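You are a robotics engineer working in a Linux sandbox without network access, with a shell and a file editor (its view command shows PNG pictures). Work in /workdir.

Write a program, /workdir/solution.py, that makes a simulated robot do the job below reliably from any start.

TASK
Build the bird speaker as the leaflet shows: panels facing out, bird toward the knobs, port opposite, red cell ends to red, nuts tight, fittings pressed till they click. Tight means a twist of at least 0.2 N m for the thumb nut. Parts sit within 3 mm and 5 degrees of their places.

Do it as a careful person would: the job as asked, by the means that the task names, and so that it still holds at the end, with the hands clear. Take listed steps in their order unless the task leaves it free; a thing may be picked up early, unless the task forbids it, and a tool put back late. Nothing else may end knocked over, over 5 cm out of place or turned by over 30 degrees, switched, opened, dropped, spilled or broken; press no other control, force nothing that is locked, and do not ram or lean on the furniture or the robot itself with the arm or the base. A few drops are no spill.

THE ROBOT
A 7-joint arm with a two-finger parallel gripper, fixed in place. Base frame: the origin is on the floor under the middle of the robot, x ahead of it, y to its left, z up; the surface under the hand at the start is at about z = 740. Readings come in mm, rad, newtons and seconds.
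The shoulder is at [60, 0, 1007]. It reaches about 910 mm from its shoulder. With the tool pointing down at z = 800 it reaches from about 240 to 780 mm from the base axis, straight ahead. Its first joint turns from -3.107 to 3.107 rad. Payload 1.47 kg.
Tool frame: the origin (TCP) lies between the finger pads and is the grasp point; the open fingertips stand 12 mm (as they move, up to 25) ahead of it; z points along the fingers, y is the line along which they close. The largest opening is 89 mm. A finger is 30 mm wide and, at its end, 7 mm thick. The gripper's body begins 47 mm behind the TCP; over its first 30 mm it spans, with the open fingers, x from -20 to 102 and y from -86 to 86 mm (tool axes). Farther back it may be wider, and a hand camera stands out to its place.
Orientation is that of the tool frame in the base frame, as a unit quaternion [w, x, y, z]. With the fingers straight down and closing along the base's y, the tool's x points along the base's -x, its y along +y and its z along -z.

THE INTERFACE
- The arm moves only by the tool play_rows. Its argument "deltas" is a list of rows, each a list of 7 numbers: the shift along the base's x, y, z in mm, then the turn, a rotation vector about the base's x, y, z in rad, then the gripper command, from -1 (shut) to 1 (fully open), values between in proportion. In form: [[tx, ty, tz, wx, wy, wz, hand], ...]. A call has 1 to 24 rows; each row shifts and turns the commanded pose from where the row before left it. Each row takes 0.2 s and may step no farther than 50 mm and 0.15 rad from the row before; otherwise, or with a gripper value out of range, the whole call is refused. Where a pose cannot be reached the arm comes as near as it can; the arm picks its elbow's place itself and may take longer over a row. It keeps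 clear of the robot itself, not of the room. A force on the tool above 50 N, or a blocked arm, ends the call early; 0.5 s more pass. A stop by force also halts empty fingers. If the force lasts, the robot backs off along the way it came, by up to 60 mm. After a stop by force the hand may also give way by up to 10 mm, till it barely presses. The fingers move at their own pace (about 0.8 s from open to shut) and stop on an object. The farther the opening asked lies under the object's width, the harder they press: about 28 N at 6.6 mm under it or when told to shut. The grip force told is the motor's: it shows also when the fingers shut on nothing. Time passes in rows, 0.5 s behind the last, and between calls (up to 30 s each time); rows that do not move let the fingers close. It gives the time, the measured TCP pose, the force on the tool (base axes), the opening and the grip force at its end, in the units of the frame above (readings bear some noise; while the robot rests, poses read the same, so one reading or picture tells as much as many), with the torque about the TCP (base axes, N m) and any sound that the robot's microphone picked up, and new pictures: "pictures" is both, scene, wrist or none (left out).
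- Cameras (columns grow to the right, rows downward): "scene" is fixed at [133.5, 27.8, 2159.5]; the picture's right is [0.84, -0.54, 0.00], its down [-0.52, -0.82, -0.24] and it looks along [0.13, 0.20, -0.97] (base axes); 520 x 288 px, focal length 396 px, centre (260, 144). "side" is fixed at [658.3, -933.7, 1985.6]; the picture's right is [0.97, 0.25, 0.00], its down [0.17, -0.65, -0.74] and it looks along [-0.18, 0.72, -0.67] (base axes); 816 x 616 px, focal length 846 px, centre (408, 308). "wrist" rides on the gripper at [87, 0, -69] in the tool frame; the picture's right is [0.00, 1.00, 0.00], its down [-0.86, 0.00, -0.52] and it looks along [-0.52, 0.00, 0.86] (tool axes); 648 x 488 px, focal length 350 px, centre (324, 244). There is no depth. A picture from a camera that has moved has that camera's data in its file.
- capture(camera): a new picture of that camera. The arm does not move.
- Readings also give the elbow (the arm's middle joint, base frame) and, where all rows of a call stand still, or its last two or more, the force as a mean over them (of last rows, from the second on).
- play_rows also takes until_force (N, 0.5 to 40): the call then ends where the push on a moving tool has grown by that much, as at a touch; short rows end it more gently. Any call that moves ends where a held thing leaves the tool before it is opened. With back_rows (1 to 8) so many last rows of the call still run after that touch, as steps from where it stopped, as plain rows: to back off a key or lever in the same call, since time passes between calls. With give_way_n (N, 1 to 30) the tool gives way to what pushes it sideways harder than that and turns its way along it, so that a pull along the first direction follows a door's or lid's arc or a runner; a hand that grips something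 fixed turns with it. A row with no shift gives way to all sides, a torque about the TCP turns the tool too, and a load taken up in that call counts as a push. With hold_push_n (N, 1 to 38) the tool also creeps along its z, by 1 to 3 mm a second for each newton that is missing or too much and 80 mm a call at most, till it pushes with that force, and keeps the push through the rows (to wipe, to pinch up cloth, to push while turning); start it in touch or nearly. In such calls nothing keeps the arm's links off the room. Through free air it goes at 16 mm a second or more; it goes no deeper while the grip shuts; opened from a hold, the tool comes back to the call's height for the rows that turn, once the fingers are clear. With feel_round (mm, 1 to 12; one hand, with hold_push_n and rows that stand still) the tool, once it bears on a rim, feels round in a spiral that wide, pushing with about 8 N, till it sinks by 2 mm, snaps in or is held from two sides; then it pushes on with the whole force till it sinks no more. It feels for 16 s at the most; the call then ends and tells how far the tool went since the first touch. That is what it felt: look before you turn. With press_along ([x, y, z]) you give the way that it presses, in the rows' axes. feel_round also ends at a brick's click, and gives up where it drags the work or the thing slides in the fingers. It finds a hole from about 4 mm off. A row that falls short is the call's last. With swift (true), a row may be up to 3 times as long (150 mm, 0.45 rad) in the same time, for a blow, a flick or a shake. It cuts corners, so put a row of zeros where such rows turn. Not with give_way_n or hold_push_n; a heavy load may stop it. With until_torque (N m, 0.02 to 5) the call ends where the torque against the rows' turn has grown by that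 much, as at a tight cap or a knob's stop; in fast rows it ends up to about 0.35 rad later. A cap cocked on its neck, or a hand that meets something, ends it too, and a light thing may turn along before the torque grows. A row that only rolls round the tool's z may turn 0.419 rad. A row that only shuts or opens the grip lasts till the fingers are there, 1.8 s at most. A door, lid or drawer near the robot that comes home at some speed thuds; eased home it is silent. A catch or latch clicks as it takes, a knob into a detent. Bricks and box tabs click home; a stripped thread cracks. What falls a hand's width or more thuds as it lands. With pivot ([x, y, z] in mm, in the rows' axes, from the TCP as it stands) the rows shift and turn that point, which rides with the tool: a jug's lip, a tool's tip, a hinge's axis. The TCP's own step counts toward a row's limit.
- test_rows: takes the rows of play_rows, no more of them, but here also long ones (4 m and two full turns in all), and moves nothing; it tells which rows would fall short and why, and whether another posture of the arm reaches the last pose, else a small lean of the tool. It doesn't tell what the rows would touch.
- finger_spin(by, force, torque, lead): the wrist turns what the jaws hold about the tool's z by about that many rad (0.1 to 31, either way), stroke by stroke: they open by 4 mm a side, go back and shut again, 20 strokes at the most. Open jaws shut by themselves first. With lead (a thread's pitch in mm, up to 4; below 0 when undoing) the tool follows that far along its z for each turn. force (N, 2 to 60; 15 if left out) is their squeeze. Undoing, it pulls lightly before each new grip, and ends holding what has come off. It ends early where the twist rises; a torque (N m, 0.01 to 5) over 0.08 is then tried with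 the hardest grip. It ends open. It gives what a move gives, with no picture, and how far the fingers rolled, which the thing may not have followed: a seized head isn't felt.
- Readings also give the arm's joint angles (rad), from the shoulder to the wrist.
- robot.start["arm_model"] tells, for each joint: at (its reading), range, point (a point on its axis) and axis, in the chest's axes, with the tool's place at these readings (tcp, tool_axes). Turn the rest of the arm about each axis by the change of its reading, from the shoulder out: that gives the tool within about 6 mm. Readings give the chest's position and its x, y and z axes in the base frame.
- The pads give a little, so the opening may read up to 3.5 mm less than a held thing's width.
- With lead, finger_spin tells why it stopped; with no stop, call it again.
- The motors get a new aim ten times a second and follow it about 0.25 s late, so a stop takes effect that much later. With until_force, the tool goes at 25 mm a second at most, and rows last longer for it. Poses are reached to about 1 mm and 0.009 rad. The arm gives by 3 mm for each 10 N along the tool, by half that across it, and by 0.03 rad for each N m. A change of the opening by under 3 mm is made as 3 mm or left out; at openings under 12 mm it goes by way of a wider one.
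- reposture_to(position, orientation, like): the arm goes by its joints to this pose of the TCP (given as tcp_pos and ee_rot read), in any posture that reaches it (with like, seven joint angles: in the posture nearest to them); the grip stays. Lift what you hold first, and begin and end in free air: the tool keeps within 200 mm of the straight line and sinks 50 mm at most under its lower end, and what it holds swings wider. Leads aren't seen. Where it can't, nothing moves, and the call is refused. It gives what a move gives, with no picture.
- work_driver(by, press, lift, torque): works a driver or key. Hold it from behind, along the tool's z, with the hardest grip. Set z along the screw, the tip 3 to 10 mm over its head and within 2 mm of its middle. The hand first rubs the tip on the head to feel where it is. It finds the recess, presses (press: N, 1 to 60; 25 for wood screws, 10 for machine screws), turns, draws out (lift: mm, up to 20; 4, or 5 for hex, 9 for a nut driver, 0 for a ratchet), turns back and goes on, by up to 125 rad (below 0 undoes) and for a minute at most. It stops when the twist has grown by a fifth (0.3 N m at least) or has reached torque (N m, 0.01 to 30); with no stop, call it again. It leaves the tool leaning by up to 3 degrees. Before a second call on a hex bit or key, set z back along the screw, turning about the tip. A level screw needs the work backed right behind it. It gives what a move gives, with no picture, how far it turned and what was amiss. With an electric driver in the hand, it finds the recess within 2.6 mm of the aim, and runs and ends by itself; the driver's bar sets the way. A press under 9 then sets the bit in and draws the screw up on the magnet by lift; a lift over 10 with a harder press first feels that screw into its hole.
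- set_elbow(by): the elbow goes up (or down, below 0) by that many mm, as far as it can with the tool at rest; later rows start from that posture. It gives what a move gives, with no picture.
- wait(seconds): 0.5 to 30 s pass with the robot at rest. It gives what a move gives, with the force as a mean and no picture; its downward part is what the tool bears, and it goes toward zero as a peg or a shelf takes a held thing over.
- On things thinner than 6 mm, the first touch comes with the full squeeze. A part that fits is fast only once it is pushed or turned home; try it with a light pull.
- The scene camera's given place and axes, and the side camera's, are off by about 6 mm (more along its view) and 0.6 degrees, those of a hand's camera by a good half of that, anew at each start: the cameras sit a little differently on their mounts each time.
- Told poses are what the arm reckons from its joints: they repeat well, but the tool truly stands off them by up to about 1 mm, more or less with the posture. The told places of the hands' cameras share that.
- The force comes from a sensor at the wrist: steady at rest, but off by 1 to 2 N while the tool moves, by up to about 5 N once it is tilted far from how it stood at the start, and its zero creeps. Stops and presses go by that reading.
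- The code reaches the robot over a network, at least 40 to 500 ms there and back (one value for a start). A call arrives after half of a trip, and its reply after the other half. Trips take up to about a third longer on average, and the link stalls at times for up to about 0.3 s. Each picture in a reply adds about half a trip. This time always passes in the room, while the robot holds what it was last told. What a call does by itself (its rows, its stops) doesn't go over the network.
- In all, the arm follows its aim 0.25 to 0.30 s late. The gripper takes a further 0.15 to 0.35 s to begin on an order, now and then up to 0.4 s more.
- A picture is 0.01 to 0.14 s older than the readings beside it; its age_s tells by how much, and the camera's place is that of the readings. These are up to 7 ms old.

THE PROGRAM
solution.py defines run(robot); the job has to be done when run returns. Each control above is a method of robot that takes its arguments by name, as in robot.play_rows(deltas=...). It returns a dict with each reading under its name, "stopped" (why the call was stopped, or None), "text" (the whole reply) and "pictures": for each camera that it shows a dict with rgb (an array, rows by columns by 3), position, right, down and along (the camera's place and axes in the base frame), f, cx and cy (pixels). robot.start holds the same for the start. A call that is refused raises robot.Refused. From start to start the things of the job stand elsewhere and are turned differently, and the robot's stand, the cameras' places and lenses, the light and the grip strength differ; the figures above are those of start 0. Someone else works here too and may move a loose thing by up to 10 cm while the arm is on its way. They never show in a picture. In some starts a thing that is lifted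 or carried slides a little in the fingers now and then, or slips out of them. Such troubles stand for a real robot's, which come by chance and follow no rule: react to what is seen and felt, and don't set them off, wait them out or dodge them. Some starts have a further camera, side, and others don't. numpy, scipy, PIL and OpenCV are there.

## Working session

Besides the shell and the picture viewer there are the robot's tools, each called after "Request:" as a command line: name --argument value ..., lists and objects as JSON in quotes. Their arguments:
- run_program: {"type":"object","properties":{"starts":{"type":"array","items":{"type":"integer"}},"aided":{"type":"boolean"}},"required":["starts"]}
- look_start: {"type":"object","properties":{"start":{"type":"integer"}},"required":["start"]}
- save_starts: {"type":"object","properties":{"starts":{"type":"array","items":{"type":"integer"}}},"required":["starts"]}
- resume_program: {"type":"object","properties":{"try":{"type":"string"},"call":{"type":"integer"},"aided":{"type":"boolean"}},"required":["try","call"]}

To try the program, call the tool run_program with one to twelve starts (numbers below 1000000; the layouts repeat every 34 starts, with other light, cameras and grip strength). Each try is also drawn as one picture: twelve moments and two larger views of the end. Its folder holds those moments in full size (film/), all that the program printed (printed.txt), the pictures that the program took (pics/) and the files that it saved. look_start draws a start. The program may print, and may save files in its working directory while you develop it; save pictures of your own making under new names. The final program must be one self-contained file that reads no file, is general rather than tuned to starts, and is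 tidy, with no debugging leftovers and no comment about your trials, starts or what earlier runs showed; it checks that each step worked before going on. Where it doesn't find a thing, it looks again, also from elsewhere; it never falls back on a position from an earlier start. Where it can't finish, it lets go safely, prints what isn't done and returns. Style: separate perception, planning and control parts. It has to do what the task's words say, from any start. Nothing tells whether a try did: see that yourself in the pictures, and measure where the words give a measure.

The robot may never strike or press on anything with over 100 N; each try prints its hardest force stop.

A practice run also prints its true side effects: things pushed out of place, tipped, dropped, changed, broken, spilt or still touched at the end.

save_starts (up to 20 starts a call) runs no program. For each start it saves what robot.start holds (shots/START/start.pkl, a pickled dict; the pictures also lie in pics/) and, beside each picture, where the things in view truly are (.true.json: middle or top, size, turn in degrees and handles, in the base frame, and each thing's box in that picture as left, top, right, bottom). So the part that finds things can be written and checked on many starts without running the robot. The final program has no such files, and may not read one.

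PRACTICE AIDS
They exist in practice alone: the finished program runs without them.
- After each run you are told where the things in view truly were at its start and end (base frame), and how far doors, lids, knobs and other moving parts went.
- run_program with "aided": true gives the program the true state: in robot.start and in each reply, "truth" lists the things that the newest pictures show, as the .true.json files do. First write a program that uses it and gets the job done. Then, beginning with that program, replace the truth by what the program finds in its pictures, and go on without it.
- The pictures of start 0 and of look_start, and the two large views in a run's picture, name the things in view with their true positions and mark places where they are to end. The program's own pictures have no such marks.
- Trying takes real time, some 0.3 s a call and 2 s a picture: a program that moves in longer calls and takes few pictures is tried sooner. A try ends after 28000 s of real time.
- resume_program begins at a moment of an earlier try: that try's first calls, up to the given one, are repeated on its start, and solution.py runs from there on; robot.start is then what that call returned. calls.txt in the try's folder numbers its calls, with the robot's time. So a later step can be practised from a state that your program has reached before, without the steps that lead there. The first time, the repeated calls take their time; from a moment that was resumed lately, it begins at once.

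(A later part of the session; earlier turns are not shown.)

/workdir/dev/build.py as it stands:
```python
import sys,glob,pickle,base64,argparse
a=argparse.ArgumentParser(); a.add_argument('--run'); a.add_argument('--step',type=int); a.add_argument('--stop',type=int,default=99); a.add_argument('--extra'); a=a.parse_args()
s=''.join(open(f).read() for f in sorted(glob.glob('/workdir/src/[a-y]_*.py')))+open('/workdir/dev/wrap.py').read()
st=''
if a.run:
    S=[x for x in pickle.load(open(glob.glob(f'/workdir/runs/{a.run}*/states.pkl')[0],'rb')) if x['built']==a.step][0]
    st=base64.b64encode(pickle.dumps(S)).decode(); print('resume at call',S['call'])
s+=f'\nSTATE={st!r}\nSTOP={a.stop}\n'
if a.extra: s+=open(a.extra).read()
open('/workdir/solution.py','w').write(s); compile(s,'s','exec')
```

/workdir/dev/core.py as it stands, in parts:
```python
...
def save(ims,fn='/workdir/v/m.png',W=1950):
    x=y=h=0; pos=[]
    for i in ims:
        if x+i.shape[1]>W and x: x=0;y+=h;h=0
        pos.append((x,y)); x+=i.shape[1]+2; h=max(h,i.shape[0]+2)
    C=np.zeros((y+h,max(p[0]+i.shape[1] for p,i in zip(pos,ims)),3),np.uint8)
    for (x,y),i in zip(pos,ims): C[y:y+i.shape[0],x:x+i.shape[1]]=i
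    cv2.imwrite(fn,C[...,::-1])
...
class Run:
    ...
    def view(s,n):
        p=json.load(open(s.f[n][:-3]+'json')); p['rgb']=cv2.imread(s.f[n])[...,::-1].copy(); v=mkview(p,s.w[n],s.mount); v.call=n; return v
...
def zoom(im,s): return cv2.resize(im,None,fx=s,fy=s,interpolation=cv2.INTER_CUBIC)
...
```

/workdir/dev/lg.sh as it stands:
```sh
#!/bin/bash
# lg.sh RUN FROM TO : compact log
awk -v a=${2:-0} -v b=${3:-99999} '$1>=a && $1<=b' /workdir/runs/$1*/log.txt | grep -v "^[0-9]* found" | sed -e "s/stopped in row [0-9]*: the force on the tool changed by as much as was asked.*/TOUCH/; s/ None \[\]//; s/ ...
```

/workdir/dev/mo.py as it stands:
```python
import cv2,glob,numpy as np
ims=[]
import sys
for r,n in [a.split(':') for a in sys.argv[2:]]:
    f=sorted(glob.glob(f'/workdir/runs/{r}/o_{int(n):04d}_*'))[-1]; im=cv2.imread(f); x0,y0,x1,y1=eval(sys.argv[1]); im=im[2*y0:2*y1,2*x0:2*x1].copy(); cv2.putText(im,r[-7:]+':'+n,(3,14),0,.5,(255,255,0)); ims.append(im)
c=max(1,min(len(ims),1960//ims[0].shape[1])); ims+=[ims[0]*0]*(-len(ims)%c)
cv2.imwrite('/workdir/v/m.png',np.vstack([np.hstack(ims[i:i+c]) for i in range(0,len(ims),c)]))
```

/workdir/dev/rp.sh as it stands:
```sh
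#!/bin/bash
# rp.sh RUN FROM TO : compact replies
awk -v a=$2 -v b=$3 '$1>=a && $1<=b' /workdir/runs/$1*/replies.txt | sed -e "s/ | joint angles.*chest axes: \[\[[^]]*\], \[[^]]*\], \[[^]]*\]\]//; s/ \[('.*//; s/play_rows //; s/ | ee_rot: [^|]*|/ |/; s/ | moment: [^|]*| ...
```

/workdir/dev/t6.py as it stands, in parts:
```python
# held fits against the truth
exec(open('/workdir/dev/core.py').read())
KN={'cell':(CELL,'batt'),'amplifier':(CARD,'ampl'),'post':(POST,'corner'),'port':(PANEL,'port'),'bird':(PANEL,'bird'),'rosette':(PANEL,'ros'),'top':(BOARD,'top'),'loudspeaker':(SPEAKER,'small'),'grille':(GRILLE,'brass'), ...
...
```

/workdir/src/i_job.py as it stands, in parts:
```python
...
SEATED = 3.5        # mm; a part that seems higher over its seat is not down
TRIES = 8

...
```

```bash
cd /workdir; W=150 dev/lg.sh 020_start7 200 400 | grep -v -E "^[0-9]+ (plinth|panel) " | head -70
```

```text
200 down [0.4 -0.6 -1.2 | -4 -0 -2] [-0.5 -1.1 2.1] c3 w26.0
204 press [0.3 -0.5 -1.3 | -1 5 -1] [ 0. -0.3 7.3] c3 w26.0
209 seated 0.54 0.55 [-0.0 -0.2 -0.5 | 3 3 -2]
209 ===== 6 post t 429.70
209 plan 1.10 0.72 -0.06 0.00
210 spot 0.84 0.86 [0.4 -0.4 -0.1 | -0 3 -2]
214 grip 26.00 27.40 [-0.3 0. -0.4] [-0.4 -0.5 -0.4 | 3 -4 1]
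217 held 0.70 [-0.2 0.1 0.1 | -5 8 1]
218 held 0.73 [-0.3 -0.0 0.1 | -8 9 2]
221 aimed [0.4 0.0 122.1 | -3 -5 6] [ 0. 0.5 -0.1] c3 w26.0
223 down [0.1 0.3 -1.0 | -3 -5 6] [ 0.3 -0.9 3.9] c3 w26.0
225 press [-0.0 0.6 -1.1 | 3 -3 6] [-0.3 -0.9 7.1] c3 w26.0
230 seated 0.71 0.58 [0.1 -0.0 -1.1 | 1 3 -0]
230 ===== 7 port panel t 473.90
231 spot 0.67 0.91 [-0.1 1.4 0.1 | 43 0 2]
232 spot 0.73 0.91 [-0.2 2.7 0.1 | 12 0 1]
233 spot 0.72 0.91 [0.1 -0.4 0.1 | -16 -0 1]
234 spot 0.69 0.91 [0.3 3.2 0.1 | 17 0 -3]
235 spot 0.73 0.91 [0.0 -0.1 0.1 | 2 0 0]
235 plan 1.38 0.75 0.00 0.25
236 spot 0.64 0.54 [0.4 -0.1 0.0 | 3 -0 -3]
241 grip 8.00 27.90 [-0.3 0.5 0.8] [0.3 -0.4 0.0 | -5 0 -2]
243 held 0.85 [0.7 0.1 -0.5 | -1 1 2]
244 held 0.86 [0.8 0.0 -0.5 | -1 1 3]
247 aimed [-0.1 0.3 96.8 | 1 -2 1] [ 0.3 0. -0.1] c3 w8.0
249 down [-0.7 -0.1 0.8 | 0 1 1] [0.5 0.4 0.2] c3 w8.0 row 7: the force on the tool changed by as much a
253 press [-1.1 -0.5 0.6 | 0 5 -0] [0.6 0.5 6.8] c3 w8.0
258 seated 0.82 0.84 [-0.0 0.0 0.8 | -1 -2 5]
258 ===== 8 bird panel t 529.30
260 spot 0.68 0.91 [0.1 -0.1 0.1 | -1 -1 1]
260 plan 5.43 0.75 0.00 0.25
262 spot 0.75 0.91 [-0.0 -0.3 0.0 | 10 0 3]
267 grip 8.00 27.50 [-0.2 -0.5 0.6] [-0.0 -0.0 -0.6 | 3 -3 -0]
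270 held 0.70 [0.2 0.1 -0.6 | -2 3 1]
271 held 0.74 [0.2 0.0 -0.5 | -3 2 2]
277 aimed [-0.1 -0.4 96.3 | -2 4 0] [-0.2 0.2 -0.3] c3 w8.0
279 down [-0.2 -0.2 0.8 | -2 4 3] [-0.3 0.3 0.4] c3 w8.0 row 7: the force on the tool changed by as much a
282 press [-0.4 0.1 0.8 | 0 -0 -0] [-0.4 -0.4 6.7] c3 w8.0
286 seated 0.82 0.59 [0.0 0.0 1.5 | -6 1 2]
286 ===== 9 rosette panel t 589.30
287 slot 0.79 [0.3 0.9 -0.0 | -0 -0 2]
288 spot 0.72 0.91 [0.7 -0.8 0.0 | -2 -0 1]
288 plan 5.43 2.79 0.12 0.45
289 spot 0.66 0.61 [-0.4 0.7 0.1 | 18 -0 -2]
295 grip 8.00 27.30 [0.3 1. 0. ] [0.1 0.2 0.4 | 1 -1 2]
297 held 0.58 [-0.0 0.0 -0.9 | -0 1 0]
298 held 0.81 [0.4 0.0 -1.3 | -1 -2 2]
302 aimed [0.3 0.2 8.8 | 2 0 2] [-0.3 0.1 -0.2] c3 w8.0
303 down [0.4 -0.1 0.6 | 1 -2 1] [-0.7 -0.3 3.1] c3 w8.0
307 press [0.0 0.1 0.5 | 7 0 1] [-0.8 0.5 7.5] c3 w8.0
312 spot 0.74 0.91 [0.2 -1.2 0.1 | -19 -0 -0]
312 plan 1.63 0.75 0.00 0.25
313 spot 0.60 0.41 [0.5 0.1 0.2 | 5 -0 -11]
317 grip 8.00 28.00 [0. 0.6 0. ] [0.3 0.8 -0.1 | -1 -2 -2]
320 held 0.81 [0.8 0.1 -0.3 | -0 4 1]
321 held 0.82 [0.8 0.1 -0.4 | -0 4 1]
329 aimed [0.4 0.5 96.6 | -1 1 1] [-0.4 -0.6 0.4] c3 w8.0
331 down [0.6 -0.3 0.8 | -4 4 1] [-1.5 -0.3 4.9] c3 w8.0
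333 press [0.5 -0.9 0.7 | -6 3 -1] [-1.8 -0.1 7.4] c3 w8.0
339 seated 0.83 0.88 [0.0 -0.0 0.8 | 0 4 -4]
339 ===== 10 rosette panel t 686.90
341 slot 0.79 [-0.5 0.6 -0.0 | -0 -0 8]
342 spot 0.70 0.91 [0.7 -1.1 0.0 | -3 0 1]
342 plan 15.57 5.14 0.24 0.50
343 spot 0.70 0.88 [-0.7 0.2 0.0 | 15 -0 -0]
347 grip 8.00 28.20 [-0.4 -0.6 1.3] [0.7 0.6 -0.1 | -2 3 6]
349 held 0.65 [-0.4 0.2 -1.5 | -1 -3 1]
350 held 0.69 [-0.2 0.1 -1.6 | -0 -1 1]
354 aimed [0.1 -0.4 8.6 | 0 -3 5] [ 0.1 -0.2 0.2] c3 w8.0
355 down [0.2 -0.3 0.2 | -2 -3 -4] [-0.1 -0.9 2. ] c3 w8.0
```

```bash
cd /workdir; W=150 dev/lg.sh 020_start4 200 420 | grep -v -E "^[0-9]+ (plinth|panel) " | head -90
```

```text
200 press [-0.8 0.2 -1.1 | -1 4 1] [ 0.2 -1.8 7.4] c3 w26.0
205 seated 0.56 0.39 [-0.1 -0.2 -1.7 | 2 -2 2]
205 ===== 7 port panel t 411.00
206 spot 0.70 0.91 [0.5 -1.1 0.0 | 26 0 -1]
207 spot 0.77 0.91 [0.6 6.5 0.2 | 68 0 -1]
208 spot 0.79 0.91 [0.3 -1.7 0.0 | -19 0 -0]
209 spot 0.78 0.90 [0.7 1.6 0.1 | 10 0 0]
210 spot 0.80 0.91 [-0.2 0.2 0.0 | 4 0 -0]
210 plan 0.61 0.00 0.00 0.00
212 spot 0.72 0.51 [0.3 0.8 0.0 | 9 0 -3]
216 grip 8.00 27.80 [-0.1 0.1 0.3] [0.7 -0.3 0.1 | -2 -1 2]
219 held 0.86 [-0.5 0.2 -0.4 | 2 1 -1]
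220 held 0.85 [-0.5 0.2 -0.3 | 3 -0 -2]
225 aimed [0.1 -0.5 97.0 | -2 -3 -0] [0.3 0. 0.3] c3 w8.0
227 down [0.9 -0.4 0.5 | -3 -0 1] [ 0.2 -0.1 0.9] c3 w8.0 row 7: the force on the tool changed by as much a
231 press [1.6 -0.8 0.4 | -4 -5 -0] [ 0.3 -0.7 7.9] c3 w8.0
237 seated 0.87 0.66 [0.0 -0.0 0.5 | 6 1 -2]
237 ===== 8 bird panel t 474.30
238 spot 0.77 0.91 [-0.5 1.3 0.0 | 7 0 2]
238 plan 0.81 0.75 0.00 0.25
239 spot 0.74 0.81 [0.2 0.3 -0.1 | 9 0 -2]
243 grip 8.00 28.80 [-0.5 0.1 0.3] [0.2 0.5 -0.3 | -0 -1 -2]
245 SETBACK the arm was stopped: stopped in row 5: the held thing left the tool; the commanded pose is now the measured one None
252 seated 0.47 0.00 [0.1 0.0 1.8 | -5 -7 7]
252 lacking ['panel']
257 hint panel 0.29 [413.85 606.85 746.17]
260 hint panel 0.23 [228.46 797.67 746.16]
263 lacking ['panel']
268 hint panel 0.23 [263.51 736.75 746.15]
271 hint panel 0.16 [319.12 662.56 746.14]
275 spot 0.66 0.91 [0.3 -0.3 0.1 | -7 0 -1]
276 spot 0.75 0.91 [-0.0 4.3 0.0 | 49 -0 1]
277 slot 0.81 [-0.1 0.3 0.0 | -0 -0 1]
278 spot 0.69 0.91 [-0.0 -2.2 -0.1 | -20 0 0]
278 plan 5.46 4.49 0.12 0.75
279 spot 0.72 0.63 [-0.3 -1.1 0.0 | -9 0 3]
283 grip 8.00 28.10 [ 0.2 -0.2 0.6] [0.4 -0.1 -0.2 | -0 -0 0]
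285 held 0.77 [-0.7 0.0 0.3 | 1 3 -0]
286 held 0.69 [-1.0 0.0 0.5 | 0 4 0]
288 aimed [0.0 -0.1 9.6 | -3 2 4] [ 0. -0.1 -0.1] c3 w8.0
289 down [-0.2 0.4 -0.1 | -2 5 3] [ 0. -0.1 0.9] c3 w8.0 row 8: the force on the tool changed by as much a
292 press [-0.1 0.8 -0.3 | -1 3 -1] [-0.5 -0.4 6.6] c3 w8.0
297 spot 0.74 0.91 [-0.2 0.8 -0.2 | 119 -0 1]
297 plan 0.05 0.00 0.00 0.00
298 spot 0.65 0.82 [0.8 0.0 0.1 | 10 -0 0]
302 grip 8.00 27.90 [ 0.3 -0.2 0.1] [-0.3 0.2 0.1 | -2 0 5]
304 held 0.87 [1.4 0.1 -0.8 | 1 -0 -0]
305 held 0.88 [1.4 0.1 -0.8 | 2 -1 -0]
314 aimed [0.3 -0.0 96.0 | -0 -5 3] [ 0.3 -0.1 0. ] c3 w8.0
316 down [-0.2 0.4 0.3 | -0 -2 3] [ 0.2 -0.3 0.8] c3 w8.0 row 7: the force on the tool changed by as much a
319 press [0.1 0.5 0.2 | -0 -2 3] [-1. -2.6 8.3] c3 w8.0
322 seated 0.86 0.67 [0.0 0.0 0.8 | -2 -0 4]
322 ===== 9 rosette panel t 707.40
325 seated 0.31 0.01 [0.0 -0.0 2.4 | 2 1 2]
325 lacking ['panel']
330 hint panel 0.26 [227.6 737.99 746.11]
333 hint panel 0.22 [458.45 15.93 746.14]
337 lacking ['panel']
342 hint panel 0.37 [575.1 553.04 746.18]
345 hint panel 0.23 [264.92 737.4 746.11]
349 spot 0.77 0.91 [0.2 4.6 0.1 | 48 0 -2]
350 spot 0.75 0.91 [-0.2 -0.1 0.1 | -0 -0 2]
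350 plan 1.90 1.47 0.06 0.25
351 spot 0.59 0.58 [-0.0 0.3 -0.0 | 3 0 3]
355 grip 8.00 28.10 [-0.6 -1. -0.4] [0.5 -0.8 -0.4 | -3 0 2]
357 held 0.80 [0.8 0.1 0.0 | 1 2 -1]
358 held 0.84 [0.8 0.2 0.0 | 1 1 -3]
366 aimed [0.3 -0.3 97.0 | -0 -5 1] [ 0. 0.2 -0. ] c3 w8.0
368 down [0.9 -0.1 0.3 | -2 -4 3] [-0.2 0. 0.9] c3 w8.0 row 7: the force on the tool changed by as much a
372 press [0.7 0.3 0.2 | 1 -1 3] [ 1.1 -0.9 7.9] c3 w8.0
377 seated 0.87 0.56 [0.0 -0.0 0.4 | -0 3 3]
377 ===== 10 rosette panel t 877.40
380 seated 0.32 0.00 [-0.0 -0.0 1.2 | 6 -1 3]
380 lacking ['panel']
385 hint panel 0.27 [230.64 799.45 746.15]
388 hint panel 0.25 [228.61 738.09 746.16]
391 lacking ['panel']
396 hint panel 0.37 [575.35 552.81 746.18]
399 hint panel 0.20 [267.4 732.48 746.15]
402 SETBACK the rosette panel is not to be seen None
409 seated 0.31 0.00 [0.1 -0.1 1.0 | 10 2 8]
409 lacking ['panel']
414 hint panel 0.26 [228.61 738.26 746.12]
417 hint panel 0.25 [227.78 797.04 746.18]
420 lacking ['panel']
```

```bash
cd /workdir; dev/rp.sh 020_start4 243 246 | cut -c1-420; W=150 dev/lg.sh 020_start4 200 280 | grep -E " panel [0-9]"; python3 dev/mo.py 0,0,648,488 020_start4:239 020_start4:247 020_start4:248 020_start4:275 020_start4:276
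```

```text
243 {} 2 rows [ 0. 0. 0. -0. 0. 0.] hand -1.00 -> t: 491.0 | [15.8, 737.5, 852.2] | force: [-0.5, 0.3, 0.6] | mean force: [-0.18, 0.2, 0.6] | width: 8.0 | gf: 28.8
244 {'uf': 25.0} 3 rows [ 0. 0. 15. 0. -0. -0.] hand -1.00 -> t: 492.3 | [15.7, 737.1, 867.5] | force: [-0.3, 0.0, -0.2] | width: 8.0 | gf: 27.9
245 P 18 rows [ 203.54 -258.2 141.78 -0.04 0.12 -0.95] hand -1.00 -> t: 493.8 | [15.1, 736.9, 939.7] | force: [0.0, 0.5, 0.4] | width: 0.0 | gf: 22.4 | stopped in row 5: the held thing left the tool; the commanded pose is now the measured one
246 {} 1 rows [ 0. 0. 0. 0. 0. -0.] hand -1.00 -> t: 494.8 | [15.1, 736.9, 939.9] | force: [-0.1, 0.3, 0.2] | mean force: [-0.02, 0.3, 0.43] | width: 0.0 | gf: 22.8
206 panel 0.08 -0.10 0.14
207 panel 0.09 0.09 0.48
208 panel 0.04 1.10 0.07
209 panel 0.08 0.04 0.52
257 hint panel 0.29 [413.85 606.85 746.17]
260 hint panel 0.23 [228.46 797.67 746.16]
268 hint panel 0.23 [263.51 736.75 746.15]
271 hint panel 0.16 [319.12 662.56 746.14]
275 panel 0.10 0.20 0.13
276 panel 0.08 0.07 0.54Traceback (most recent call last):
  File "/workdir/dev/mo.py", line 5, in <module>
    f=sorted(glob.glob(f'/workdir/runs/{r}/o_{int(n):04d}_*'))[-1]; im=cv2.imread(f); x0,y0,x1,y1=eval(sys.argv[1]); im=im[2*y0:2*y1,2*x0:2*x1].copy(); cv2.putText(im,r[-7:]+':'+n,(3,14),0,.5,(255,255,0)); ims.append(im)
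      ~~~~~~~~~~~~~~~~~~~~~~~~~~~~~~~~~~~~~~~~~~~~~~~~~~~~~~~~^^^^
IndexError: list index out of range
```

View /workdir/v/m.png

```text
The path /workdir/v/m.png does not exist. Please provide a valid path.
```

```bash
cd /workdir; cat > dev/pv.py <<'EOF'
# pv.py RUN scale n n n : raw wrist pictures
exec(open('/workdir/dev/core.py').read())
R=Run(sys.argv[1]); s=float(sys.argv[2]); ims=[]
for a in sys.argv[3:]:
    n=int(a.split(':')[0]); n=min(k for k in R.f if k>=n); im=R.view(n).rgb
    if ':' in a: x0,y0,x1,y1=eval(a.split(':')[1]); im=im[y0:y1,x0:x1]
    im=zoom(im,s).copy(); cv2.putText(im,str(n),(3,14),0,.5,(255,255,0)); ims.append(im)
save(ims,W=1400)
EOF
python3 dev/pv.py 020_start4 1 239 247 248 275
```

```text
(no output)
```

View /workdir/v/m.png

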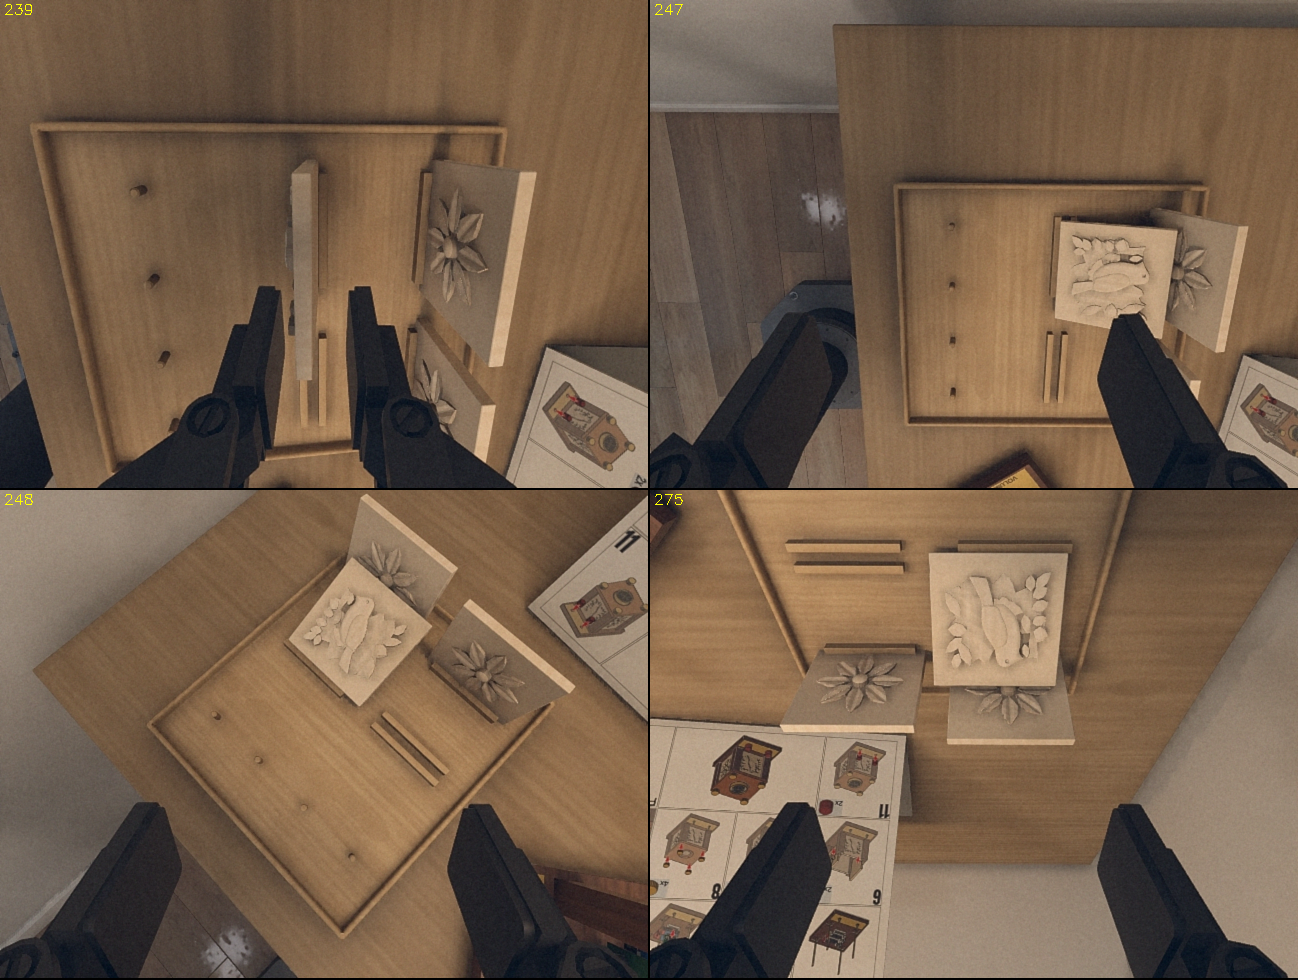

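```bash
cd /workdir; sed -i 's/^TRIES = 8/TRIES = 5/' src/i_job.py; python3 dev/build.py; sed -i 's/^TRIES = 5/TRIES = 8/' src/i_job.py
```

```text
(no output)
```

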